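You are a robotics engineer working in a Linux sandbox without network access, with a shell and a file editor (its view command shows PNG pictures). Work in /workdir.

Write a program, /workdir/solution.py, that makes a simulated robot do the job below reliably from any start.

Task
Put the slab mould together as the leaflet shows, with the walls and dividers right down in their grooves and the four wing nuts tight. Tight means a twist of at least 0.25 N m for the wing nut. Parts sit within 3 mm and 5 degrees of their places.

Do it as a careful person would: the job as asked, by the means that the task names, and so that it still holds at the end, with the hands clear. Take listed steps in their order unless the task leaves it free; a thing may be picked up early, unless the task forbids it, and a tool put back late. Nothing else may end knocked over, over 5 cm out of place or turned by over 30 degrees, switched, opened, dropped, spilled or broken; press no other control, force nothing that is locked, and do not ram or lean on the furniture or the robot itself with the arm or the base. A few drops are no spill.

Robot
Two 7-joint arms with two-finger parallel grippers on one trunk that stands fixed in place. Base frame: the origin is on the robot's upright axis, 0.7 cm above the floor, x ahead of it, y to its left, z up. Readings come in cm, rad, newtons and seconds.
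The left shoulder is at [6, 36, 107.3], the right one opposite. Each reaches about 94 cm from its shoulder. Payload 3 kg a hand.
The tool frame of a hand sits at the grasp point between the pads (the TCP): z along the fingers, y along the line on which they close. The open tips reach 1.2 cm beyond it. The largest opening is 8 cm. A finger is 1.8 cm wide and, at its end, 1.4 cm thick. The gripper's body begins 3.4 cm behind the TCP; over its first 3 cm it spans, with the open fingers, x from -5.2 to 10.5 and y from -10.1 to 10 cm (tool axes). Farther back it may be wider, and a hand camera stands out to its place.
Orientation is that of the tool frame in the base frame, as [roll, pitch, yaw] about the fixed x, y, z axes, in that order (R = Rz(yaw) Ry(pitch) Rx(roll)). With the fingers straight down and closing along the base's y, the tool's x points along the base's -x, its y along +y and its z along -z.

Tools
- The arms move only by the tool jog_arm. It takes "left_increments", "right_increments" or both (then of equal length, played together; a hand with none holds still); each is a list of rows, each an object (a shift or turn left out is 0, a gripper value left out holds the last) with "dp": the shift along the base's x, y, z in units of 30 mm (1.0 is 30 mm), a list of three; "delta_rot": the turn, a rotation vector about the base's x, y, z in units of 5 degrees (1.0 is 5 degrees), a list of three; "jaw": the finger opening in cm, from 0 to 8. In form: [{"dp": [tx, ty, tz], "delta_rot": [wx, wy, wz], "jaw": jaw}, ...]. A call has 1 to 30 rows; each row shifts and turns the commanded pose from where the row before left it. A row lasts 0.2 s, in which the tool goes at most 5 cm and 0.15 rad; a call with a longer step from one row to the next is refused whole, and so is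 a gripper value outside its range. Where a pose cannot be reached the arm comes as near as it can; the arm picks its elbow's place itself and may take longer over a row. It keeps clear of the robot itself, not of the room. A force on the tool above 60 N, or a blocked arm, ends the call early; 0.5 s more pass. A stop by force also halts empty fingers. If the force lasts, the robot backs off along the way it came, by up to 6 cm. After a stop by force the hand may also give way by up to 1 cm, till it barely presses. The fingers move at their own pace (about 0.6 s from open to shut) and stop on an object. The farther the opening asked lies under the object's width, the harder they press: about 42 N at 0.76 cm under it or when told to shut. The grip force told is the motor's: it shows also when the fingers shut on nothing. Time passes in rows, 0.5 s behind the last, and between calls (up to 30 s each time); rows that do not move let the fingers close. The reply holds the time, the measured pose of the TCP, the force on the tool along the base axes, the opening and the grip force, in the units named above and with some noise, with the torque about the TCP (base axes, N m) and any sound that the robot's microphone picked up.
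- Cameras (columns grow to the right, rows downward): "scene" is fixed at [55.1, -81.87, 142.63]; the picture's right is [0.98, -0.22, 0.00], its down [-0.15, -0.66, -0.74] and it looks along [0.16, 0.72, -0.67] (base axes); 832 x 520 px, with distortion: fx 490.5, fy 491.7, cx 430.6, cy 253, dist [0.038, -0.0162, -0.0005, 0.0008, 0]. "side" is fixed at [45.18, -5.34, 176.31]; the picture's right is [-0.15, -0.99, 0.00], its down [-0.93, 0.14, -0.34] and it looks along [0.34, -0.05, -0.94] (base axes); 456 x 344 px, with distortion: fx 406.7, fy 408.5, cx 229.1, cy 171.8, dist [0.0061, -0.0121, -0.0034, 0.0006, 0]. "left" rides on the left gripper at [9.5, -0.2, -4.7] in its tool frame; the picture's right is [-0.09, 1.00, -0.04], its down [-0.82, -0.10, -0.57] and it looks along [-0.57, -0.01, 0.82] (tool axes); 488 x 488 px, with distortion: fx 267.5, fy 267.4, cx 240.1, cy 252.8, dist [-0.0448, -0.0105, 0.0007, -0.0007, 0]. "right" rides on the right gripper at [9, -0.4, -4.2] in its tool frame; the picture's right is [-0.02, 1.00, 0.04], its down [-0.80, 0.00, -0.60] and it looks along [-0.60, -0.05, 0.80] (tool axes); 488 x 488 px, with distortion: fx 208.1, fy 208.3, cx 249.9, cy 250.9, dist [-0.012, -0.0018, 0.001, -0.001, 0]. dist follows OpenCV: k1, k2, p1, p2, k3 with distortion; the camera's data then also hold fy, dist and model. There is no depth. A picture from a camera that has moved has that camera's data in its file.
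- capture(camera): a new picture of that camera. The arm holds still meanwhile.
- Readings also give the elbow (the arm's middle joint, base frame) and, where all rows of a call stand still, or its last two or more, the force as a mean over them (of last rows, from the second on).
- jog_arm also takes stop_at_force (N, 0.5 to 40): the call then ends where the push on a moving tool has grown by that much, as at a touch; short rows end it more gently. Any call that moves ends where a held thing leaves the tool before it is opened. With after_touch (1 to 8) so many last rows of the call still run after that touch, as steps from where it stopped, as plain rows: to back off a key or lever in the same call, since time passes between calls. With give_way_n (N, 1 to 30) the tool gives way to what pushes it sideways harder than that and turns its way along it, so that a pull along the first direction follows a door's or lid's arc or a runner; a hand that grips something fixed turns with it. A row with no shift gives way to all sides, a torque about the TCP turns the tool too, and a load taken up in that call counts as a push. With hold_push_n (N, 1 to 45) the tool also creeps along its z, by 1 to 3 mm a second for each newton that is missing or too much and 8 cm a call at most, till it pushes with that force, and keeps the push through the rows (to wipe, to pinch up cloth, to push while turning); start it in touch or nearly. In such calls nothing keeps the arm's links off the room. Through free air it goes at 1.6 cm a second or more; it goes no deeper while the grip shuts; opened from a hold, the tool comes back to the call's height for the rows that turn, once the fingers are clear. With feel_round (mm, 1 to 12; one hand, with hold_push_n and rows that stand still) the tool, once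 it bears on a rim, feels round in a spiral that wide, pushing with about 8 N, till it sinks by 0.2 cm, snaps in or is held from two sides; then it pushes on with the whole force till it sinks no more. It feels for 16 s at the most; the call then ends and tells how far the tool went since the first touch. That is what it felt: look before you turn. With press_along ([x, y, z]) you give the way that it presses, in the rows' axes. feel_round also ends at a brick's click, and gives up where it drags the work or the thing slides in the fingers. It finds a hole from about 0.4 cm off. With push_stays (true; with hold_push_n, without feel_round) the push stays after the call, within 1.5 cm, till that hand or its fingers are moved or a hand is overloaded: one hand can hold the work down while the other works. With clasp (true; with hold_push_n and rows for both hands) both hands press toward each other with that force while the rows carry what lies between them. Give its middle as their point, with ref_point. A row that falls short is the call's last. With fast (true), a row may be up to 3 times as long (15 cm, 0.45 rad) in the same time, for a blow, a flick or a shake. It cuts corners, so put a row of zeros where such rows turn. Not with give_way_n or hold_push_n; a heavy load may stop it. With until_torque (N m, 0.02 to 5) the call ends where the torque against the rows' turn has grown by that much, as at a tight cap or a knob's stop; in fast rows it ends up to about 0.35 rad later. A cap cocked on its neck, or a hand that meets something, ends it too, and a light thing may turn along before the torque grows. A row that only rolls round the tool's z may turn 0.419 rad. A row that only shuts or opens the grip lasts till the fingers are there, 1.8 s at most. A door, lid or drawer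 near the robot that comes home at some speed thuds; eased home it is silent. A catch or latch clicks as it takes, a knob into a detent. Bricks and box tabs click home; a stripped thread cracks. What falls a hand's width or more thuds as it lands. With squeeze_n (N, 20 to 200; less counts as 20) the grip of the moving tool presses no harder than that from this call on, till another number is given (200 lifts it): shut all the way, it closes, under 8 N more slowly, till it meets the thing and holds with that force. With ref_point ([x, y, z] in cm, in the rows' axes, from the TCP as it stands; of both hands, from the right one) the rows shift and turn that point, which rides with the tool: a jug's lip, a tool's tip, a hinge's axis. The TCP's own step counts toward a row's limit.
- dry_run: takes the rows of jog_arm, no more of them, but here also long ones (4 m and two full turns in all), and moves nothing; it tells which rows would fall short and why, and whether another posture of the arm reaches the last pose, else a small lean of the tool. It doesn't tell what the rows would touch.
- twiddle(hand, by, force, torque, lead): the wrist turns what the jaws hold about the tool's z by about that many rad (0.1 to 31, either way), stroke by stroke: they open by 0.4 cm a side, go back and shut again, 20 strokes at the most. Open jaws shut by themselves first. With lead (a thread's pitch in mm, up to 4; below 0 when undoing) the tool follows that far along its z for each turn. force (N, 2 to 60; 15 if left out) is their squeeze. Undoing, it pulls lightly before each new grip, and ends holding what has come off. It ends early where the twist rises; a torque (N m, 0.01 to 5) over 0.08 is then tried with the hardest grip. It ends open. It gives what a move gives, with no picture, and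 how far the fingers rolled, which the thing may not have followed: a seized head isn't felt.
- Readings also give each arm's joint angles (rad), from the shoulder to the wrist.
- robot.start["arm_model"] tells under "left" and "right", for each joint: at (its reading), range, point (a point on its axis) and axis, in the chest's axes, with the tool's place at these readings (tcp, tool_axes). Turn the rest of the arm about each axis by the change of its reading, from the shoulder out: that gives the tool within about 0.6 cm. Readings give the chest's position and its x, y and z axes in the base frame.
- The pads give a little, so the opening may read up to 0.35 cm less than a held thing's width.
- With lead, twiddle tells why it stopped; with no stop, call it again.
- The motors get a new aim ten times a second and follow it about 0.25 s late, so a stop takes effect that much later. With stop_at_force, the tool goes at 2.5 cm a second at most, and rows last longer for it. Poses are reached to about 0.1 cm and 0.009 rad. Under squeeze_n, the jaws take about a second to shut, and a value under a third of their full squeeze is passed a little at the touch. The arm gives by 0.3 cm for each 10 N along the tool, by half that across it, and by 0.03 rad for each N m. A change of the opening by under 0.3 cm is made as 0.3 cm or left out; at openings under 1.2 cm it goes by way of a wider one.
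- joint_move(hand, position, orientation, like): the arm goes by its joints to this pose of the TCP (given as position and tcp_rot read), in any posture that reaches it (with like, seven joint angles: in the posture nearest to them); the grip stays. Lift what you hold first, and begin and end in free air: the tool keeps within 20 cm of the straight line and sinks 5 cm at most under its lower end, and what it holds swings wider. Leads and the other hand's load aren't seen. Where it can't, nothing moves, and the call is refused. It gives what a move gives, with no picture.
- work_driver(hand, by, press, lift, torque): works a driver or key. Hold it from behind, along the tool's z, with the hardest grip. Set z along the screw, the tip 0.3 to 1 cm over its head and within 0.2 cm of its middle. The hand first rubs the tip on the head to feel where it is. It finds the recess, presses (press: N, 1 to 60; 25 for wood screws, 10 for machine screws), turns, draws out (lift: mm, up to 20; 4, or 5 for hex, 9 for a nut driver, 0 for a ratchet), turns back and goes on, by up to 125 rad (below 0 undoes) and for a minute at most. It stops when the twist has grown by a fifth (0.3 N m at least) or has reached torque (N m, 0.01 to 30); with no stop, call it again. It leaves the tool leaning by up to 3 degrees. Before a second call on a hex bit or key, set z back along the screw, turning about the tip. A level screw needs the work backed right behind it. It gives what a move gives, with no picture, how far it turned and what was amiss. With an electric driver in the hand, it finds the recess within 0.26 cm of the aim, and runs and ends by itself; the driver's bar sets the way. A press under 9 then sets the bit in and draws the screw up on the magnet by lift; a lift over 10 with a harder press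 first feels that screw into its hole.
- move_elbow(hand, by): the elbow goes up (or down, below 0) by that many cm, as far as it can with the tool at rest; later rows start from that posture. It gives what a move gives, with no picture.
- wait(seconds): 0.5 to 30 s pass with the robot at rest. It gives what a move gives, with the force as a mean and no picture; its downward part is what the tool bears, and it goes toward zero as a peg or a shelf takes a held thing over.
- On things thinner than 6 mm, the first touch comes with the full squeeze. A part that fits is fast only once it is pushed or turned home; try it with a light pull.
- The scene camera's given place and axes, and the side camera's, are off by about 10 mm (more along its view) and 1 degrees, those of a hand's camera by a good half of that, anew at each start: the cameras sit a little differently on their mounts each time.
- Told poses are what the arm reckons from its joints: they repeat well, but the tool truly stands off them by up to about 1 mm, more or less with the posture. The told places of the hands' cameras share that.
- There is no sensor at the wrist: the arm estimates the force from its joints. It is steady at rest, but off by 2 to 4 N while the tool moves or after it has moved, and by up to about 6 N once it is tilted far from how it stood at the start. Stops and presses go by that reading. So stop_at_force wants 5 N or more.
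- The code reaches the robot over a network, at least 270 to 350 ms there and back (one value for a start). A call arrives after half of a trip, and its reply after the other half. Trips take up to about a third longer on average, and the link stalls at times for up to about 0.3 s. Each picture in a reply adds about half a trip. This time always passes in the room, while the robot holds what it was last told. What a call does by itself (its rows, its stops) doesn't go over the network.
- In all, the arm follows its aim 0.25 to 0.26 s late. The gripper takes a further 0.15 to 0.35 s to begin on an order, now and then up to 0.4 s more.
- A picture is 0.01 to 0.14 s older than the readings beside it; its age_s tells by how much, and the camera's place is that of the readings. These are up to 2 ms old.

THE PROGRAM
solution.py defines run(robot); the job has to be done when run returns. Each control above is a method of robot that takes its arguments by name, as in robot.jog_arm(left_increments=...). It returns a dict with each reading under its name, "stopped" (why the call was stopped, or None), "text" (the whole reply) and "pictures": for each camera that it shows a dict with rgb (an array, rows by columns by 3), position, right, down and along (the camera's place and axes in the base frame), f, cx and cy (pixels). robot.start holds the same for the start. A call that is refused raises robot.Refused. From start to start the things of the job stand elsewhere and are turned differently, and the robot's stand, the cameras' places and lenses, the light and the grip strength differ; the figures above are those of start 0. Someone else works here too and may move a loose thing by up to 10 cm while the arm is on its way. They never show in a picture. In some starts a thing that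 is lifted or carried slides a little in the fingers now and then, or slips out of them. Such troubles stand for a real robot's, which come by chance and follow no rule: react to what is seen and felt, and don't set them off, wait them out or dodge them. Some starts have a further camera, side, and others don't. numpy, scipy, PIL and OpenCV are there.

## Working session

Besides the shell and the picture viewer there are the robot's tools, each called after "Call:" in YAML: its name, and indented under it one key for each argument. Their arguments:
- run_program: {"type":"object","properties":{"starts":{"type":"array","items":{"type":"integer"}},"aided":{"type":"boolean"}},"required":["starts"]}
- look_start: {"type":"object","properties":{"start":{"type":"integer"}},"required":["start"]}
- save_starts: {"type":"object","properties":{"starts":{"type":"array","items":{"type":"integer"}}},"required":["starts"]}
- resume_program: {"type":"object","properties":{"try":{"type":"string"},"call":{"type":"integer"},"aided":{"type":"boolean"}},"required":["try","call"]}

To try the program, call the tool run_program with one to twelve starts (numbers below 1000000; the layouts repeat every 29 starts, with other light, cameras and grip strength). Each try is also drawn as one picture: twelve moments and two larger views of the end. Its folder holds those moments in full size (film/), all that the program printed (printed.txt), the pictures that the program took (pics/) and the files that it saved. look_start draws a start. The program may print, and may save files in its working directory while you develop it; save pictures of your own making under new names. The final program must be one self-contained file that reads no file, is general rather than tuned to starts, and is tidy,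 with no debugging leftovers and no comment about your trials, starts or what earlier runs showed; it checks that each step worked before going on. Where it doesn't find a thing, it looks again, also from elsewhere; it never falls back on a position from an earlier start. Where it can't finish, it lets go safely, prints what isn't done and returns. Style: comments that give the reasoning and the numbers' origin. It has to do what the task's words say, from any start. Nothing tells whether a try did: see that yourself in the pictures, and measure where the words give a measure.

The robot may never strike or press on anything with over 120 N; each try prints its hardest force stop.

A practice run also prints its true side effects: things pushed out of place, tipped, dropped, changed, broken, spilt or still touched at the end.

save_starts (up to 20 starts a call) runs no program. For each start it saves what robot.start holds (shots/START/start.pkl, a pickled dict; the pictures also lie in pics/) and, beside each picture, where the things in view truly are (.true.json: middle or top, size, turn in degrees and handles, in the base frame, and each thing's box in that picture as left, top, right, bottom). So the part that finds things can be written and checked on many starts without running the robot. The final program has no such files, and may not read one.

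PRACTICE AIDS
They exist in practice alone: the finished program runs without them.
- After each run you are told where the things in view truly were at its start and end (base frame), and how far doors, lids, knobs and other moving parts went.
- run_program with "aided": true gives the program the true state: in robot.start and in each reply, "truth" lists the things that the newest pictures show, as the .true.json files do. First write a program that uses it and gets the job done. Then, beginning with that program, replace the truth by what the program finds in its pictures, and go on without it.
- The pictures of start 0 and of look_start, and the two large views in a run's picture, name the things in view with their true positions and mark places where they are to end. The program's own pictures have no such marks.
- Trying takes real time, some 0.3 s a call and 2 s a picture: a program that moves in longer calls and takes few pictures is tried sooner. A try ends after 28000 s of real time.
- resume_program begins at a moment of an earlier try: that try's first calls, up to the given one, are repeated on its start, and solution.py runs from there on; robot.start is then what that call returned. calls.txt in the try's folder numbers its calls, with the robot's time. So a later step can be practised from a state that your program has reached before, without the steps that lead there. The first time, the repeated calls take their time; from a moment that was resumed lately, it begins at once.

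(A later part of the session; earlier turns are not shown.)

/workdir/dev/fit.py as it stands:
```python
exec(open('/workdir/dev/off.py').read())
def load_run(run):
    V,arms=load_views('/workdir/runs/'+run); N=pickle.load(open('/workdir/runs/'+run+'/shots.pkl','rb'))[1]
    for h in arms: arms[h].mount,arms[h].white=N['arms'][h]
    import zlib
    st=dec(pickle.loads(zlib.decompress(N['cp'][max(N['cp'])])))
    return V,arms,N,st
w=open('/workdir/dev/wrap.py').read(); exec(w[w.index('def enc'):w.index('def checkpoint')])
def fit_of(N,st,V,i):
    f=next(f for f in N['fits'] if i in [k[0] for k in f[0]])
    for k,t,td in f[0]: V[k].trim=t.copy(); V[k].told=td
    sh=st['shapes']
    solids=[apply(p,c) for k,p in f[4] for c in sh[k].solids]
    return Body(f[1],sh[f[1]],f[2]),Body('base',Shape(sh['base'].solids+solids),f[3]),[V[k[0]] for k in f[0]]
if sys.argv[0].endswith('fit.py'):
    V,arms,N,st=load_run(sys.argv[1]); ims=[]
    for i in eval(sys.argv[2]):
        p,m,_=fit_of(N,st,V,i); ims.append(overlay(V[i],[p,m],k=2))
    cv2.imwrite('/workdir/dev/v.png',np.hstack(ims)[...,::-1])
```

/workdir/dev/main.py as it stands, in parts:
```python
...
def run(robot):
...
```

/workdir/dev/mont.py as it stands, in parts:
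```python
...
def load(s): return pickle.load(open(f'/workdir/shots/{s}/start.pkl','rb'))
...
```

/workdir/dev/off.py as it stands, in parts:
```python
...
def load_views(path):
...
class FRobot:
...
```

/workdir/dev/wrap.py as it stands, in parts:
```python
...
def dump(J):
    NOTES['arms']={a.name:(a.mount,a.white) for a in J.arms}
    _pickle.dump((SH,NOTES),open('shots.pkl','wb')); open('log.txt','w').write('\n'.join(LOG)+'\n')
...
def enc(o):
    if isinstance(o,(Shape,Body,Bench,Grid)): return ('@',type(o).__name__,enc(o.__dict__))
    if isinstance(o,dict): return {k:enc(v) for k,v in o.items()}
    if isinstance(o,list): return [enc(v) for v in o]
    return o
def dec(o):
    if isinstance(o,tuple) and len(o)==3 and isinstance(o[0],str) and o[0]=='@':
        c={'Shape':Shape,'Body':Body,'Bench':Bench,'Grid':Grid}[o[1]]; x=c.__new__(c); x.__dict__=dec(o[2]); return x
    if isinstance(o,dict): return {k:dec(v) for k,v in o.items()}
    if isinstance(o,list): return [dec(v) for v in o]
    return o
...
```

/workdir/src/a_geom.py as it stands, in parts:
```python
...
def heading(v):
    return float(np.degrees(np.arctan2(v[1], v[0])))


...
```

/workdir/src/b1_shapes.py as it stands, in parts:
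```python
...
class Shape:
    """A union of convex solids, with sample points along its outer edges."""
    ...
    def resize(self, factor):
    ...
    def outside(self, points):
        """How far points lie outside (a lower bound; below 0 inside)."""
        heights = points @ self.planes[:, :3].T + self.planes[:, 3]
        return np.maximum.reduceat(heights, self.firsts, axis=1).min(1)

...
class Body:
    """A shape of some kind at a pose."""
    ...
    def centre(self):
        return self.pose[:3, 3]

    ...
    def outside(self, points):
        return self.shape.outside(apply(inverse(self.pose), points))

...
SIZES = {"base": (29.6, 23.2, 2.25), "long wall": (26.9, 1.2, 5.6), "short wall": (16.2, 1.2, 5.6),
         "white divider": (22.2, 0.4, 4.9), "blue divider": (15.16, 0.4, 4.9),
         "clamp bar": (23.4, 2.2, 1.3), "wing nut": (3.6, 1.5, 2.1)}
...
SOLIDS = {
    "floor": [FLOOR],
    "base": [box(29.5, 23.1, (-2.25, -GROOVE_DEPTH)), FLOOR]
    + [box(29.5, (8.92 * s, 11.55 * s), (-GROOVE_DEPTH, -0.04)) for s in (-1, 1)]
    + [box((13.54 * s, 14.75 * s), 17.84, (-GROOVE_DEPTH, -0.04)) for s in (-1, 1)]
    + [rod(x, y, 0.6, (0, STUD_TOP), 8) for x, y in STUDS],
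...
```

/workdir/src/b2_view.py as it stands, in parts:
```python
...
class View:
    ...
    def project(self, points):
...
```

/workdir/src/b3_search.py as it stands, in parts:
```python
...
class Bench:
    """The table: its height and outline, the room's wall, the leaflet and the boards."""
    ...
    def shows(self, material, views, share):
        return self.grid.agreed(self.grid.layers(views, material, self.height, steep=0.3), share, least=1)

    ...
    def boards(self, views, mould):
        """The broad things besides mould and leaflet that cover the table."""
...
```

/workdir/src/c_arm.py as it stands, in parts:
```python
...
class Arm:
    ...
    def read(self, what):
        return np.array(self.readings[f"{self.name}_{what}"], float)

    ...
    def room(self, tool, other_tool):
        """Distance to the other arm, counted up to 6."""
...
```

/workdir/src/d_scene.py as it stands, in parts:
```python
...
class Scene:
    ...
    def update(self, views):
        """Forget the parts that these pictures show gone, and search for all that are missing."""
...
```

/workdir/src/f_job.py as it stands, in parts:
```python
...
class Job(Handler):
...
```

View /workdir/dev/v.png

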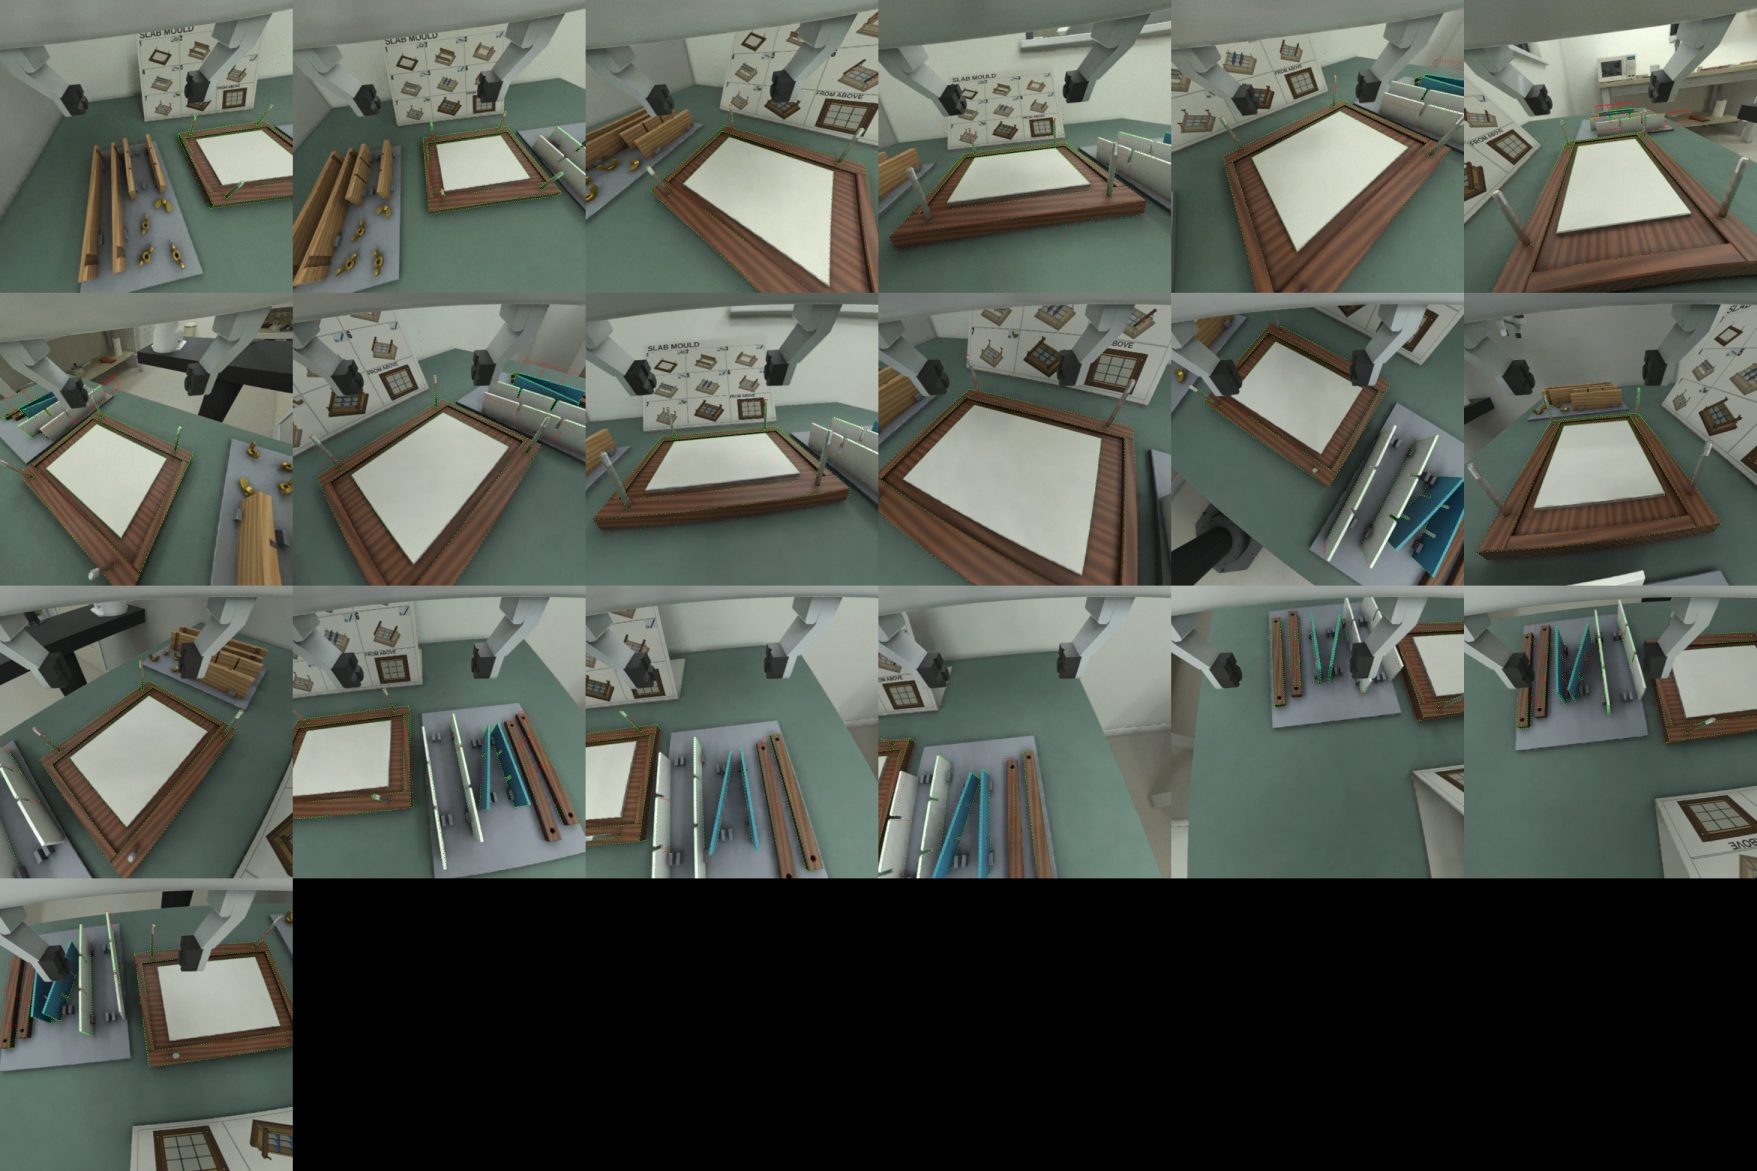

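```bash
cd /workdir && cat dev/lay.py | head -20; cat > dev/scenes.py <<'EOF'
# recorded surveys of all layouts; scene(run) gives a Job without a robot
import sys,zlib; _a=sys.argv; sys.argv=['x']
exec(open('/workdir/dev/fit.py').read()); sys.argv=_a
cal=pickle.load(open('/workdir/dev/cal.pkl','rb')); _log=log
RUNS=sorted(['010_start%d'%s for s in {k[0] for k in cal}]+[os.path.basename(r) for r in glob.glob('/workdir/runs/020_*')]+['014_start%d'%s for s in (2,8,9,11,15,16)],key=lambda r:int(r.split('start')[1])%29)
num=lambda r:int(r.split('start')[1])
def views_of(run):
    s=num(run)
    if run.startswith('010'):
        V,arms=load_views(f'/workdir/runs/{run}'); V=[v for v in V if v]
        for h in arms: arms[h].mount,T,sc,arms[h].white=cal[s,h]
        return [v for v in V if v.tag!='survey'],[v for v in V if v.tag=='survey'],T,sc
    V,arms,N,_=load_run(run); st=dec(pickle.loads(zlib.decompress(N['cp'][sorted(N['cp'])[1]])))
    V=[v for v in V if v.pic['t']<=st['_readings']['t']]; n=next(i for i,v in enumerate(V) if v.arm.name=='right')+6
    while V[n-1].arm.name=='left' or np.linalg.norm(V[n-1].project(st['mould'].centre)-(244,180))>110: n-=1
    return V[:n],V[n:],st['mould'].pose,st['shapes']['base'].scale
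def scene(run,fresh=False,find=True):
    global log
    V,vs,T,sc=views_of(run); J=Job(FRobot(num(run))); f=f'/workdir/dev/scene{run}.pkl'
    if fresh or not os.path.exists(f):
        J.shapes={k:Shape(SOLIDS[k],sc,.25 if k=='wing nut' else .5) for k in SIZES}; J.mould=Body('base',J.shapes['base'],T)
        J.bench=Bench(V+vs,J.mould); J.fixtures=J.bench.fixtures; J.room=J.bench.room; J.boards=J.bench.boards(vs,J.mould)
        if not find: return J,V,vs
        l,log=log,lambda *a:0; J.update(vs); log=l
        pickle.dump(enc({k:v for k,v in J.__dict__.items() if k not in ('robot','arms')}),open(f,'wb'))
    J.__dict__.update(dec(pickle.load(open(f,'rb'))))
    return J,V,vs
EOF
rm -f dev/scene*.pkl; cat > /tmp/t.py <<'EOF'
exec(open('/workdir/dev/scenes.py').read())
ims=[]
for r in RUNS:
    J,V,vs=scene(r,True,False); B=Bench(V,J.mould); sh=J.arms[0].shoulder[None]
    print(r,len(V),len(vs),'first: yaw %.0f wall %.1f rest %.1f | final: yaw %.0f wall %.1f rest %.1f'%tuple(x for b in (B,J.bench) for x in (heading(b.axes[:,0]),b.room.outside(sh)[0],b.room.outside(np.array([[47,34,99.]]))[0])),'mould-wall %.1f'%J.room.outside(J.mould.centre[None])[0],len(J.boards),flush=True)
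    if num(r)==48:
        for b,v in ((B,V),(J.bench,V+vs)): ims.append(cv2.resize(np.uint8(255*b.shows('table',v,.8))[::-1,::-1],None,fx=3,fy=3))
cv2.imwrite('dev/v.png',np.vstack(ims))
EOF
OMP_NUM_THREADS=1 python3 /tmp/t.py
```

```text
import json,glob,numpy as np,cv2,pickle
from PIL import Image
def things(s):
    th={}
    for f in glob.glob(f'/workdir/shots/{s}/pics/*.true.json'):
        for t in json.load(open(f))['things']:
            th[(t['name'],tuple(t['centre']))]=t
    return [th[k] for k in sorted(th)]
if __name__=='__main__':
    col={'slab':(120,60,20),'long m':(220,160,60),'short m':(220,160,60),'long w':(0,0,0),'short b':(0,100,255),'clamp':(160,80,40),'wing':(255,0,0),'div':(180,180,180),'wall':(180,180,180)}
    S=sorted(int(x.split('/')[-1]) for x in glob.glob('/workdir/shots/*'))
    ims=[]
    k=3.2
    for s in S:
        im=np.full((190,380,3),255,np.uint8)
        T=things(s)
        for t in T:
            c=[v for n,v in col.items() if t['name'].startswith(n)]
            c=c[0] if c else (0,200,0)
            if t['name']=='wing nut' and t['tilt']==0: c=(0,160,0)
010_start0 10 12 first: yaw -4 wall 18.4 rest 17.2 | final: yaw -4 wall 18.7 rest 17.5 mould-wall 60.7 2
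010_start1 10 12 first: yaw -5 wall 14.1 rest 12.5 | final: yaw -6 wall 22.8 rest 20.3 mould-wall 64.0 2
014_start2 13 12 first: yaw 1 wall 19.8 rest 22.3 | final: yaw 1 wall 19.9 rest 22.2 mould-wall 59.4 2
010_start3 10 12 first: yaw -3 wall 17.4 rest 17.0 | final: yaw -3 wall 24.1 rest 23.7 mould-wall 59.7 2
010_start4 10 12 first: yaw -6 wall 28.0 rest 25.6 | final: yaw -6 wall 33.3 rest 30.8 mould-wall 58.9 2
020_start34 12 12 first: yaw 7 wall 15.2 rest 22.4 | final: yaw 7 wall 15.8 rest 22.9 mould-wall 61.3 2
010_start6 10 12 first: yaw 3 wall 17.2 rest 21.6 | final: yaw 4 wall 17.0 rest 21.6 mould-wall 59.0 2
010_start7 10 12 first: yaw -6 wall 8.2 rest 5.7 | final: yaw -7 wall 26.5 rest 23.6 mould-wall 57.8 2
014_start8 13 12 first: yaw 2 wall 29.3 rest 32.7 | final: yaw 2 wall 29.2 rest 32.8 mould-wall 60.6 2
014_start9 12 12 first: yaw -6 wall 32.3 rest 29.8 | final: yaw -6 wall 32.5 rest 30.1 mould-wall 60.5 2
010_start10 10 12 first: yaw 5 wall 14.7 rest 20.6 | final: yaw 6 wall 27.7 rest 33.6 mould-wall 57.9 2
014_start11 12 3 first: yaw 2 wall 22.0 rest 25.6 | final: yaw 2 wall 21.7 rest 25.4 mould-wall 57.1 1
010_start12 10 12 first: yaw -2 wall 11.4 rest 12.3 | final: yaw -2 wall 22.5 rest 23.5 mould-wall 58.0 2
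010_start13 10 12 first: yaw -1 wall 29.6 rest 30.7 | final: yaw -1 wall 30.0 rest 31.2 mould-wall 59.9 2
010_start14 10 12 first: yaw 2 wall 19.0 rest 22.6 | final: yaw 2 wall 25.8 rest 29.2 mould-wall 59.0 2
014_start15 13 12 first: yaw 15 wall 8.3 rest 20.8 | final: yaw 3 wall 27.2 rest 31.3 mould-wall 59.3 2
010_start16 10 12 first: yaw -7 wall 22.4 rest 19.2 | final: yaw -7 wall 22.1 rest 19.2 mould-wall 59.0 2
014_start16 13 12 first: yaw -7 wall 22.4 rest 19.4 | final: yaw -7 wall 22.2 rest 19.2 mould-wall 58.8 2
020_start46 13 12 first: yaw 2 wall 18.5 rest 22.1 | final: yaw 2 wall 19.2 rest 22.4 mould-wall 61.4 2
020_start47 13 12 first: yaw 3 wall 28.0 rest 31.9 | final: yaw 2 wall 28.3 rest 32.1 mould-wall 58.6 2
020_start48 13 6 first: yaw 25 wall -12.5 rest 6.9 | final: yaw 3 wall 11.7 rest 16.2 mould-wall 60.9 1
020_start49 12 12 first: yaw 3 wall 20.5 rest 24.7 | final: yaw 3 wall 20.1 rest 24.5 mould-wall 58.4 2
020_start50 13 12 first: yaw -2 wall 15.6 rest 16.2 | final: yaw -2 wall 15.4 rest 16.2 mould-wall 59.8 2
020_start51 12 12 first: yaw -5 wall 25.3 rest 24.1 | final: yaw -5 wall 25.6 rest 24.2 mould-wall 60.6 2
020_start52 13 12 first: yaw -7 wall 27.9 rest 24.8 | final: yaw -7 wall 27.7 rest 24.8 mould-wall 58.2 2
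020_start53 12 12 first: yaw 1 wall 28.6 rest 31.1 | final: yaw 1 wall 28.9 rest 31.3 mould-wall 59.5 2
010_start25 10 12 first: yaw -2 wall 20.2 rest 20.9 | final: yaw -2 wall 22.9 rest 23.8 mould-wall 56.7 2
020_start55 13 12 first: yaw 1 wall 27.5 rest 30.4 | final: yaw 1 wall 27.4 rest 30.4 mould-wall 58.1 2
020_start56 12 12 first: yaw 0 wall 13.5 rest 15.5 | final: yaw 0 wall 13.5 rest 15.5 mould-wall 59.9 2
020_start57 13 12 first: yaw 6 wall 20.4 rest 26.9 | final: yaw 6 wall 20.5 rest 27.0 mould-wall 57.3 2
```

View /workdir/dev/v.png

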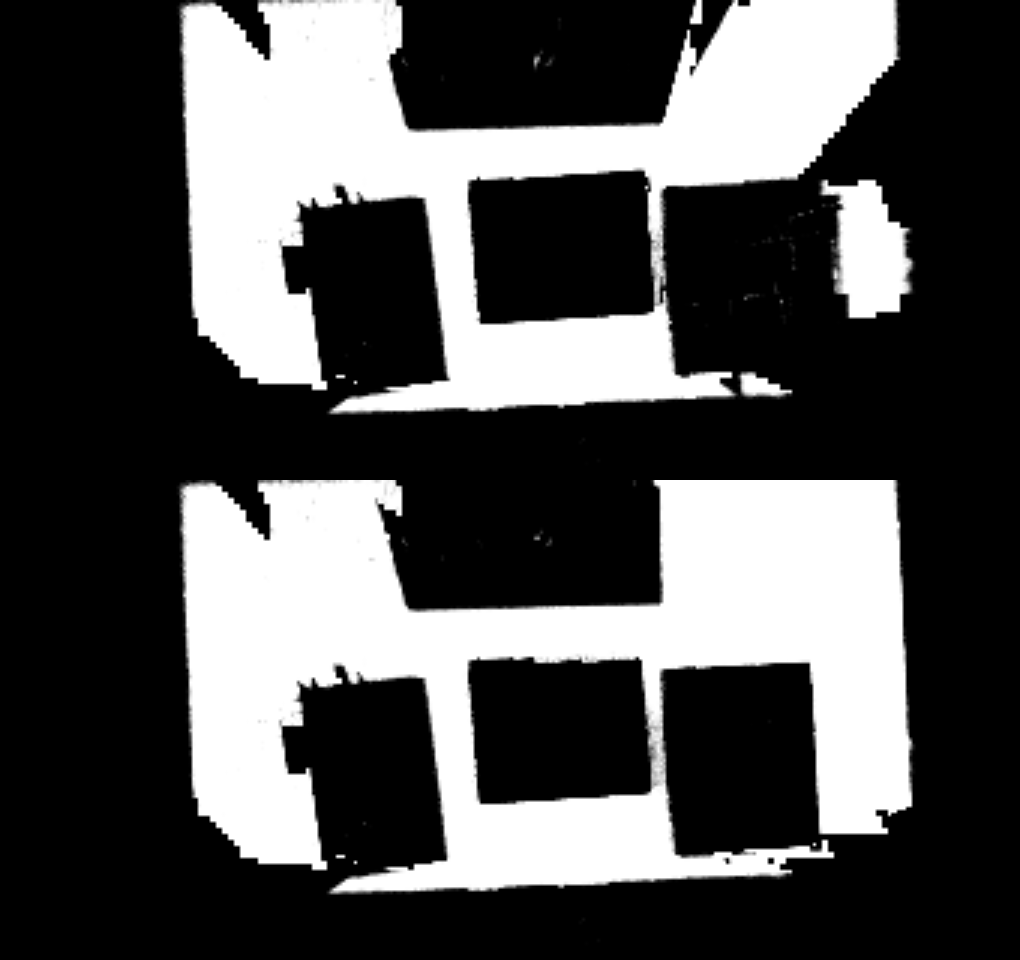

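```bash
cd /workdir && wc -l src/*.py dev/*.py && cat src/a_geom.py src/b1_shapes.py src/b2_view.py
```

```text
   100 src/a_geom.py
   166 src/b1_shapes.py
   211 src/b2_view.py
   325 src/b3_search.py
   246 src/c_arm.py
   237 src/d_scene.py
   255 src/e_handling.py
   467 src/f_job.py
     8 dev/at.py
    31 dev/cal0.py
    34 dev/collect1.py
     9 dev/collect2.py
    30 dev/e1.py
    32 dev/e2.py
    34 dev/e3.py
    22 dev/e4.py
    15 dev/e5.py
    12 dev/e6.py
    20 dev/e7.py
     9 dev/ed.py
    19 dev/fit.py
    26 dev/geo.py
    26 dev/kin.py
    32 dev/lay.py
    40 dev/lib0.py
    12 dev/main.py
    15 dev/meas1.py
    22 dev/meas2.py
    10 dev/meas3.py
    13 dev/mont.py
    38 dev/off.py
    34 dev/plans.py
    27 dev/scenes.py
     8 dev/smoke.py
    16 dev/summ.py
    18 dev/view.py
    59 dev/vis0.py
    67 dev/wrap.py
    20 dev/x1.py
    29 dev/x2.py
     2 dev/x3.py
  2796 total
"""Assemble the slab mould in the leaflet's order, using the two hand cameras.

Lengths are in cm and angles in degrees unless a name or comment says otherwise.
A pose is a 4 x 4 matrix in the robot's base frame.
"""
import collections
import contextlib
import copy
import functools
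import itertools

import cv2
import numpy as np
from scipy import ndimage
from scipy.spatial import ConvexHull
from scipy.spatial.transform import Rotation

X, Y, Z = np.eye(3)


class Trouble(Exception):
    """A step did not go as planned; the caller looks again and retries."""


# --------------------------------------------------------------------------
# Poses
# --------------------------------------------------------------------------

def unit(v):
    v = np.asarray(v, float)
    return v / (np.linalg.norm(v, axis=-1, keepdims=True) + 1e-12)


def turn(rotvec):
    """Rotation matrix of a rotation vector given in degrees."""
    return cv2.Rodrigues(np.radians(np.asarray(rotvec, float)))[0]


def rotvec_of(rotation):
    return np.degrees(Rotation.from_matrix(rotation).as_rotvec())


def pose(at=(0, 0, 0), rotation=None):
    result = np.eye(4)
    result[:3, 3] = at
    if rotation is not None:
        result[:3, :3] = rotation
    return result


def inverse(p):
    return pose(-p[:3, :3].T @ p[:3, 3], p[:3, :3].T)


def apply(p, points):
    return np.asarray(points, float) @ p[:3, :3].T + p[:3, 3]


def shifted(p, by):
    return pose(p[:3, 3] + by, p[:3, :3])


def nudged(p, step):
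    """The pose after a shift step[:3] and a turn step[3:6] in its own axes."""
    return p @ pose(step[:3], turn(step[3:6]))


def heading(v):
    return float(np.degrees(np.arctan2(v[1], v[0])))


def angle_between(a, b):
    return float(np.degrees(np.arccos(np.clip(unit(a) @ unit(b), -1, 1))))


def swing(a, b):
    """Rotation vector of the shortest turn from direction a to direction b."""
    return unit(np.cross(a, b)) * angle_between(a, b)


def wrapped(angle, about=0.0):
    return (angle - about + 180) % 360 - 180 + about


def apart(a, b):
    """Distance and angle between two poses."""
    return (float(np.linalg.norm(a[:3, 3] - b[:3, 3])),
            float(np.linalg.norm(rotvec_of(a[:3, :3] @ b[:3, :3].T))))


def between(a, b, share):
    return pose(a[:3, 3] + share * (b[:3, 3] - a[:3, 3]),
                turn(share * rotvec_of(b[:3, :3] @ a[:3, :3].T)) @ a[:3, :3])


def hand_pose(at, yaw=0.0, lean=0.0):
    """Fingers down, the camera facing `yaw`; `lean` swings the tips that way."""
    return pose(at, turn(yaw * Z) @ turn(-lean * Y) @ np.diag([-1.0, 1.0, -1.0]))




# --------------------------------------------------------------------------
# Shapes of the kit and of the gripper
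# --------------------------------------------------------------------------

class Shape:
    """A union of convex solids, with sample points along its outer edges."""

    def __init__(self, solids, scale=1.0, spacing=0.5, above=-np.inf):
        self.solids = [np.unique(np.array(corners, float), axis=0) for corners in solids]
        hulls = [np.unique(ConvexHull(corners).equations.round(6), axis=0) for corners in self.solids]
        self.planes = np.concatenate(hulls)
        self.firsts = np.cumsum([0] + [len(planes) for planes in hulls[:-1]])
        points, normals = [], []
        for corners, planes in zip(self.solids, hulls):
            touching = abs(corners @ planes[:, :3].T + planes[:, 3]) < 1e-3
            for pair in itertools.combinations(range(len(planes)), 2):
                ends = corners[touching[:, pair].all(1)]
                if len(ends) == 2:
                    count = int(np.linalg.norm(ends[1] - ends[0]) / spacing) + 1
                    points += list(ends[0] + np.outer((np.arange(count) + 0.5) / count, ends[1] - ends[0]))
                    normals += [planes[pair, :3]] * count
        points, normals = np.array(points), np.array(normals)
        # Where another solid continues one of the two faces there is no edge.
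        free = np.all([self.outside(points + np.array(mix) @ normals) > 0
                       for mix in ((0.02, 0.02), (0.02, -0.01), (-0.01, 0.02))], axis=0)
        free &= points[:, 2] > above
        self.points, self.normals = points[free], normals[free]
        self.tangents = unit(np.cross(self.normals[:, 0], self.normals[:, 1]))
        # A blunt edge shows only where it is part of the outline.
        self.sharp = (self.normals[:, 0] * self.normals[:, 1]).sum(1) < 0.3
        self.scale = 1.0
        self.resize(scale)

    def resize(self, factor):
        self.scale *= factor
        self.points = self.points * factor
        self.planes[:, 3] *= factor
        self.solids = [corners * factor for corners in self.solids]
        self.corners = np.concatenate(self.solids)
        self.low, self.high = self.corners.min(0), self.corners.max(0)
        self.size = self.high - self.low

    def outside(self, points):
        """How far points lie outside (a lower bound; below 0 inside)."""
        heights = points @ self.planes[:, :3].T + self.planes[:, 3]
        return np.maximum.reduceat(heights, self.firsts, axis=1).min(1)

    def hides(self, eye, points, margin):
        """Which lines of sight from the eye to the points pass through the shape."""
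        rays = (points - eye).T + 1e-9
        a, b = (self.low - margin - eye)[:, None] / rays, (self.high + margin - eye)[:, None] / rays
        hidden = np.minimum(a, b).max(0, initial=0) < np.maximum(a, b).min(0, initial=1)
        if hidden.any():   # only lines through the bounding box need the full test
            rate = rays.T[hidden] @ self.planes[:, :3].T + 1e-12
            crossing = (margin - self.planes[:, :3] @ eye - self.planes[:, 3]) / rate
            enters = np.maximum.reduceat(np.where(rate < 0, crossing, 0), self.firsts, axis=1).clip(0, None)
            leaves = np.minimum.reduceat(np.where(rate > 0, crossing, 1), self.firsts, axis=1).clip(None, 1)
            hidden[hidden] = (enters < leaves).any(1)
        return hidden


class Body:
    """A shape of some kind at a pose."""

    def __init__(self, kind, shape, at):
        self.kind, self.shape, self.pose = kind, shape, at

    def at(self, other_pose):
        return Body(self.kind, self.shape, other_pose)

    @property
    def centre(self):
        return self.pose[:3, 3]

    @property
    def points(self):
        return apply(self.pose, self.shape.points)

    @property
    def corners(self):
        return apply(self.pose, self.shape.corners)

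    def outside(self, points):
        return self.shape.outside(apply(inverse(self.pose), points))

    def hides(self, eye, points, margin):
        back = inverse(self.pose)
        return self.shape.hides(apply(back, eye), apply(back, points), margin)

    def gap(self, others, enough=1.0):
        """The smallest distance to other bodies, counted up to `enough`."""
        least = enough
        for other in others:
            for a, b in ((self, other), (other, self)):
                points = apply(inverse(a.pose) @ b.pose, b.shape.points)
                near = ((points > a.shape.low - enough) & (points < a.shape.high + enough)).all(1)
                if near.any():
                    least = min(least, a.shape.outside(points[near]).min())
        return least


def box(*spans):
    """Corners of a box; each span is (low, high), or a length about zero."""
    return list(itertools.product(*[s if np.ndim(s) else (-s / 2, s / 2) for s in spans]))


def rod(x, y, diameter, heights, sides=12):
    return [(x + diameter / 2 * np.cos(a), y + diameter / 2 * np.sin(a), z)
            for a in np.arange(sides) * 2 * np.pi / sides for z in heights]


def combed(size, at, width, y=None, z=None):
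    """The three blocks that two cuts of this width at x = -at and +at leave."""
    spans = ((-size[0] / 2, -at - width / 2), 2 * at - width, (at + width / 2, size[0] / 2))
    return [box(span, y or size[1], z or size[2]) for span in spans]


# The kit's proportions, for a base 29.6 long. Kits differ in size by some
# percent, all parts alike, so the scale is measured on the base. The base's
# origin is the middle of its white floor, a part's origin is its own middle.
SIZES = {"base": (29.6, 23.2, 2.25), "long wall": (26.9, 1.2, 5.6), "short wall": (16.2, 1.2, 5.6),
         "white divider": (22.2, 0.4, 4.9), "blue divider": (15.16, 0.4, 4.9),
         "clamp bar": (23.4, 2.2, 1.3), "wing nut": (3.6, 1.5, 2.1)}
FLOOR = box(21.04, 15.06, (0, 0)) + box(21.1, 15.12, (-0.6, -0.03))
GROOVE_DEPTH = 0.6
STUDS = [(x, y) for x in (-11.25, 11.25) for y in (-10.25, 10.25)]
STUD_TOP = 7.25
WING = ((0.55, -0.85), (1.8, -0.15), (1.8, 0.65), (1.45, 1.05), (1.0, 1.05), (0.55, -0.15))
SOLIDS = {
    "floor": [FLOOR],
    "base": [box(29.5, 23.1, (-2.25, -GROOVE_DEPTH)), FLOOR]
    + [box(29.5, (8.92 * s, 11.55 * s), (-GROOVE_DEPTH, -0.04)) for s in (-1, 1)]
    + [box((13.54 * s, 14.75 * s), 17.84, (-GROOVE_DEPTH, -0.04)) for s in (-1, 1)]
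    + [rod(x, y, 0.6, (0, STUD_TOP), 8) for x, y in STUDS],
    # A wall's grooves are on its +y face.
    "long wall": [box(26.9, (-0.6, 0.1), 5.6)] + combed(SIZES["long wall"], 11.25, 1.35, y=(0.1, 0.6)),
    "short wall": [box(16.2, (-0.6, 0.1), 5.6)] + combed(SIZES["short wall"], 2.617, 0.52, y=(0.1, 0.6)),
    # White dividers are slotted from above, blue ones from below.
    "white divider": [box(22.2, 0.4, (-2.45, 0))] + combed(SIZES["white divider"], 3.617, 0.5, z=(0, 2.45)),
    "blue divider": [box(15.16, 0.4, (0, 2.45))] + combed(SIZES["blue divider"], 2.617, 0.5, z=(-2.45, 0)),
    "clamp bar": [box(*SIZES["clamp bar"])],
    "wing nut": [rod(0, 0, 1.5, (-1.05, -0.15))]
    + [[(s * x, y, z) for x, z in WING for y in (-0.2, 0.2)] for s in (-1, 1)],
}
STUD_TIP = Shape([rod(0, 0, 0.6, (-0.9, -0.15), 16) + rod(0, 0, 0.42, (0,), 16)], spacing=0.06)


@functools.lru_cache(maxsize=None)
def finger_shape(opening):
    """Both fingers in the tool frame: pads 1.8 x 1.4, thickening toward the body."""
    inner = opening / 2
    return Shape([[(x, s * (inner + y), z) for x in (-wide, wide) for y, z in outline] for s in (-1, 1)
                  for wide, outline in ((0.9, ((0, 1.2), (1.4, 1.2), (1.45, -0.6), (0, -0.6))),
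                                        (1.05, ((0, -0.6), (1.5, -0.6), (2.6, -2.3), (2.6, -3.4), (0, -3.4))))],
                 spacing=0.3)


PALM = Shape([box(4.2, 20.4, (-10, -3.4)), box((-5.2, -2), 3.2, (-8.4, -4.4))])
WRIST = Shape([box((2, 11), 3.2, (-9, -4.6)), rod(0, 0, 11, (-28, -10), 8)], spacing=1.0)


def gripper(tool, opening):
    """Fingers, palm, and the wrist with its camera, as bodies."""
    return [Body("hand", shape, tool) for shape in (finger_shape(round(opening, 1)), PALM, WRIST)]


# --------------------------------------------------------------------------
# Pictures, and fitting shapes to their edges
# --------------------------------------------------------------------------

class View:
    """One picture of a hand camera, with the camera's pose and the hands in it."""

    def __init__(self, picture, arm, hands):
        self.arm, self.hands = arm, hands
        # Blur mixes light linearly, so edges are only unbiased with the gamma undone.
        self.light = (picture["rgb"].astype(np.float32) / 255) ** 2.2
        u, _, vt = np.linalg.svd(np.column_stack([picture["right"], picture["down"], picture["along"]]))
        self.told = pose(picture["position"], u @ vt)
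        self.trim = np.zeros(6)   # the arm's own error in this posture
        self.focal = np.array([picture["f"], picture.get("fy", picture["f"])])
        self.middle = np.array([picture["cx"], picture["cy"]])
        self.distortion = picture.get("dist", np.zeros(5))
        self.materials = {}

    @property
    def pose(self):
        return nudged(self.told, self.arm.mount + self.trim)

    def project(self, points):
        local = apply(inverse(self.pose), points)
        x, y = (np.clip(local[..., k] / np.maximum(local[..., 2], 1e-3), -1.5, 1.5) for k in (0, 1))
        k1, k2, p1, p2, k3 = self.distortion
        r = np.minimum(x * x + y * y, 2.5)
        radial = 1 + r * (k1 + r * (k2 + r * k3))
        pixels = np.stack([x * radial + 2 * p1 * x * y + p2 * (r + 2 * x * x),
                           y * radial + 2 * p2 * x * y + p1 * (r + 2 * y * y)], -1) * self.focal + self.middle
        return np.where((r < 2.2)[..., None], pixels, -1000.0)

    def framed(self, pixels):
        return ((pixels > 3) & (pixels < np.array(self.light.shape[1::-1]) - 4)).all(-1)

    def sees(self, points, bodies=(), margin=0.1):
        """Which points are in the picture, and behind neither a hand nor a body."""
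        eye = self.pose[:3, 3]
        seen = self.framed(self.project(points))
        for body in self.hands + list(bodies):
            if seen.any():
                seen[seen] = ~body.hides(eye, points[seen], 0.25 if body.kind == "hand" else margin)
        return seen

    def likeness(self, material):
        """A picture of how much each pixel looks like the material, from 0 to 1.

        Colours are log ratios against the base's white floor. Wood and brass have
        red over blue by 0.3 or more, the grey boards by -0.1, blue plastic by -0.6
        or less; the table has green over red by 0.2. Light comes from above, so
        weighing by brightness sets top faces off from side faces.
        """
        if material not in self.materials:
            red, green, blue = np.moveaxis(np.log(self.light / self.arm.white + 0.01) / 2.2, 2, 0)
            bright = np.exp(np.maximum(red, blue)).clip(0, 1.2)
            warm, cold = ramp(red - blue, 0.05, 0.3), ramp(blue - red, 0.3, 0.55)
            tint = np.maximum(abs(red - green), abs(red - blue))
            slope = ndimage.gaussian_gradient_magnitude(green, 1.5) + ndimage.gaussian_gradient_magnitude(tint, 1.5)
            self.materials[material] = np.float32({
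                "plain": ramp(slope, 0.05, 0.03) * (1 - warm) * (1 - cold),
                "pale wood": warm * bright, "dark wood": warm, "blue": cold * bright,
                "white": ramp(tint, 0.2, 0.1) * ramp(bright, 0.45, 1.1),
                "brass": warm * ramp(2 * green - red - blue, -0.02, 0.12),
                "table": ramp(green - red, 0.07, 0.13) * ramp(green - blue, -0.09, -0.04),
                "floor": ramp(np.exp(blue), 0.3, 0.75) - ramp(red - green, 0.1, 0.25)}[material])
        return self.materials[material]

    def edges(self, body, others):
        """The body's visible edge points: their pixels, the edge's normal in the
        picture, and the pixels along that normal per cm that the point moves."""
        shape, eye = body.shape, self.pose[:3, 3]
        facing = np.einsum("nkc,nc->nk", shape.normals, apply(inverse(body.pose), eye) - shape.points) > 0
        shown = np.flatnonzero(facing.any(1) & (shape.sharp | ~facing.all(1)))
        lifted = apply(body.pose, shape.points[shown] + 0.02 * shape.normals[shown].sum(1))
        shown = shown[self.sees(lifted, [b for b in others if b is not body]) & ~body.hides(eye, lifted, 0)]
        points = apply(body.pose, shape.points[shown])
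        pixels = self.project(points)
        slopes = (self.project(points[:, None] + 0.01 * np.eye(3)) - pixels[:, None]) / 0.01
        along = np.einsum("nc,ncp->np", shape.tangents[shown] @ body.pose[:3, :3].T, slopes)
        across = unit(along[:, ::-1] * (1, -1))
        # An edge that points at the camera has no length in the picture.
        keep = np.linalg.norm(along, axis=1) > 0.25 * np.linalg.norm(slopes, axis=(1, 2))
        return points[keep], pixels[keep], across[keep], np.einsum("ncp,np->nc", slopes, across)[keep]

    def contrast(self, pixels, across, reach, dark=0.02):
        """Relative change of colour per pixel, in half-pixel steps across each edge.
        Edges between colours dimmer than `dark` count for little."""
        steps = np.arange(-2 * reach - 2, 2 * reach + 3) / 2
        line = pixels[:, None] + steps[:, None] * across[:, None]
        colours = sum(sample(self.light, line + k * across[:, None, ::-1] * (1, -1)) for k in (-1, 0, 1)) / 3
        level = ndimage.uniform_filter1d(colours.mean(2), 25, axis=1, mode="reflect") + dark
        change = ndimage.gaussian_filter1d(colours, 1.2, axis=1, order=1, mode="nearest")
        # Wood grain and shadows change brightness only, so a change of hue counts double.
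        brightening = unit(colours) * (change * unit(colours)).sum(2, keepdims=True)
        return (np.linalg.norm(2 * change - brightening, axis=2) / level)[:, 2:-2]

    def offsets(self, pixels, across, reach, dark=0.02):
        """Pixels from each predicted edge to the likeliest real one, and a weight."""
        contrast = self.contrast(pixels, across, reach, dark)
        before, here, after = contrast[:, :-2], contrast[:, 1:-1], contrast[:, 2:]
        steps = np.arange(1 - 2 * reach, 2 * reach) / 2
        merit = np.where((here >= before) & (here > after), here * np.exp(-(steps / reach) ** 2), 0)
        best = (np.arange(len(pixels)), merit.argmax(1))
        peak = (before - after)[best] / np.minimum((before - 2 * here + after)[best], -1e-6) / 4
        return steps[best[1]] + peak.clip(-0.25, 0.25), edginess(merit[best])


def sample(image, pixels):
    pixels = pixels.astype(np.float32)
    return cv2.remap(image, pixels[..., 0], pixels[..., 1], cv2.INTER_LINEAR, borderMode=cv2.BORDER_REPLICATE)


def ramp(values, zero, one):
    return np.clip((values - zero) / (one - zero), 0, 1)


def edginess(contrast):
    """0 for grain and noise (under about 0.1 a pixel), toward 1 for a clear edge."""
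    return contrast ** 2 / (contrast ** 2 + 0.2 ** 2)


def leverage(frame, points, gradients):
    """Pixels that edge points move per cm and per degree of a frame's own motion."""
    pulls = gradients @ frame[:3, :3]
    return np.hstack([pulls, np.radians(np.cross(apply(inverse(frame), points), pulls))])


def hunt(body, views, others, spread):
    """Coarse search: try random steps of the given spread, keep what lies best on edges."""
    spread, random = np.array(spread, float), np.random.default_rng(0)
    for share in (1.0, 0.3):
        levers, profiles, reach = [], [], 40
        for view in views:
            points, pixels, across, gradients = view.edges(body, others)
            if len(points):
                levers.append(leverage(body.pose, points, gradients))
                profiles.append(edginess(view.contrast(pixels, across, reach)))
        if not levers:
            return
        levers, profiles = np.concatenate(levers), np.concatenate(profiles)
        steps = np.zeros((1, 6))
        for width, blur in ((1.0, 3.0), (0.4, 2.0), (0.15, 1.0), (0.06, 0.5)):
            smooth = ndimage.gaussian_filter1d(profiles, blur, axis=1)
            smooth[:, [0, -1]] = 0
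            # Changing only some axes at a time keeps what is already right.
            jumps = random.normal(size=(1200, 6)) * spread * share * width * (random.random((1200, 6)) < 0.6)
            steps = np.vstack([steps, steps[random.integers(len(steps), size=1200)] + jumps])
            columns = np.rint(2 * (steps @ levers.T + reach)).astype(int).clip(0, 4 * reach)
            merit = smooth[np.arange(len(levers)), columns].mean(1)
            steps = steps[np.argsort(-merit)[:20]]
        body.pose = nudged(body.pose, steps[0])


def refine(spreads, views, others, mount=None, trim=None, reaches=(4, 3, 2, 2), dark=0.02):
    """Least-squares fit of edges. `spreads` gives each free body the doubt about its
    pose (6 numbers, a 7th for its scale); `mount` and `trim` free the cameras too."""
    spreads = dict(spreads)
    bodies = list(spreads)
    if mount is not None:
        spreads.update({view.arm: mount for view in views})
    if trim is not None:
        spreads.update({view: trim for view in views})
    ends = np.cumsum([len(spread) for spread in spreads.values()])
    columns = {key: slice(end - len(spreads[key]), end) for key, end in zip(spreads, ends)}
    doubt = np.concatenate(list(spreads.values()))
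    moved = np.zeros(len(doubt))
    for reach in reaches:
        blocks = []
        for view, body in itertools.product(views, bodies):
            points, pixels, across, gradients = view.edges(body, list(others) + bodies)
            if len(points):
                rows = np.zeros((len(points), len(doubt)))
                growth = ((points - body.centre) * gradients).sum(1)
                rows[:, columns[body]] = np.c_[leverage(body.pose, points, gradients), growth][:, :len(spreads[body])]
                for key in (view, view.arm):
                    if key in columns:
                        rows[:, columns[key]] = -leverage(view.pose, points, gradients)
                blocks.append((rows * doubt, *view.offsets(pixels, across, reach, dark)))
        if not blocks:
            return
        rows, offsets, strength = map(np.concatenate, zip(*blocks))
        step = np.zeros(len(doubt))
        for _ in range(6):
            # Neighbouring points share their errors, so each counts as good to 1 px only.
            weight = strength / (1 + ((offsets - rows @ step) / (reach / 5)) ** 2)
            step = np.linalg.solve((rows.T * weight) @ rows + np.eye(len(doubt)), (rows.T * weight) @ offsets - moved)
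        moved += step
        for key, span in columns.items():
            change = (step * doubt)[span]
            if isinstance(key, Body):
                key.pose = nudged(key.pose, change)
                if len(change) > 6:
                    key.shape.resize(1 + change[6])
            elif isinstance(key, View):
                key.trim += change
            else:
                key.mount += change


def edge_share(body, views, others):
    """The share of the body's visible edges that the pictures confirm."""
    found = []
    for view in views:
        _, pixels, across, _ = view.edges(body, others)
        if len(pixels):
            offsets, strength = view.offsets(pixels, across, 3)
            found += list((abs(offsets) < 1.0) & (strength > 0.2))
    return sum(found) / (len(found) + 5)
```

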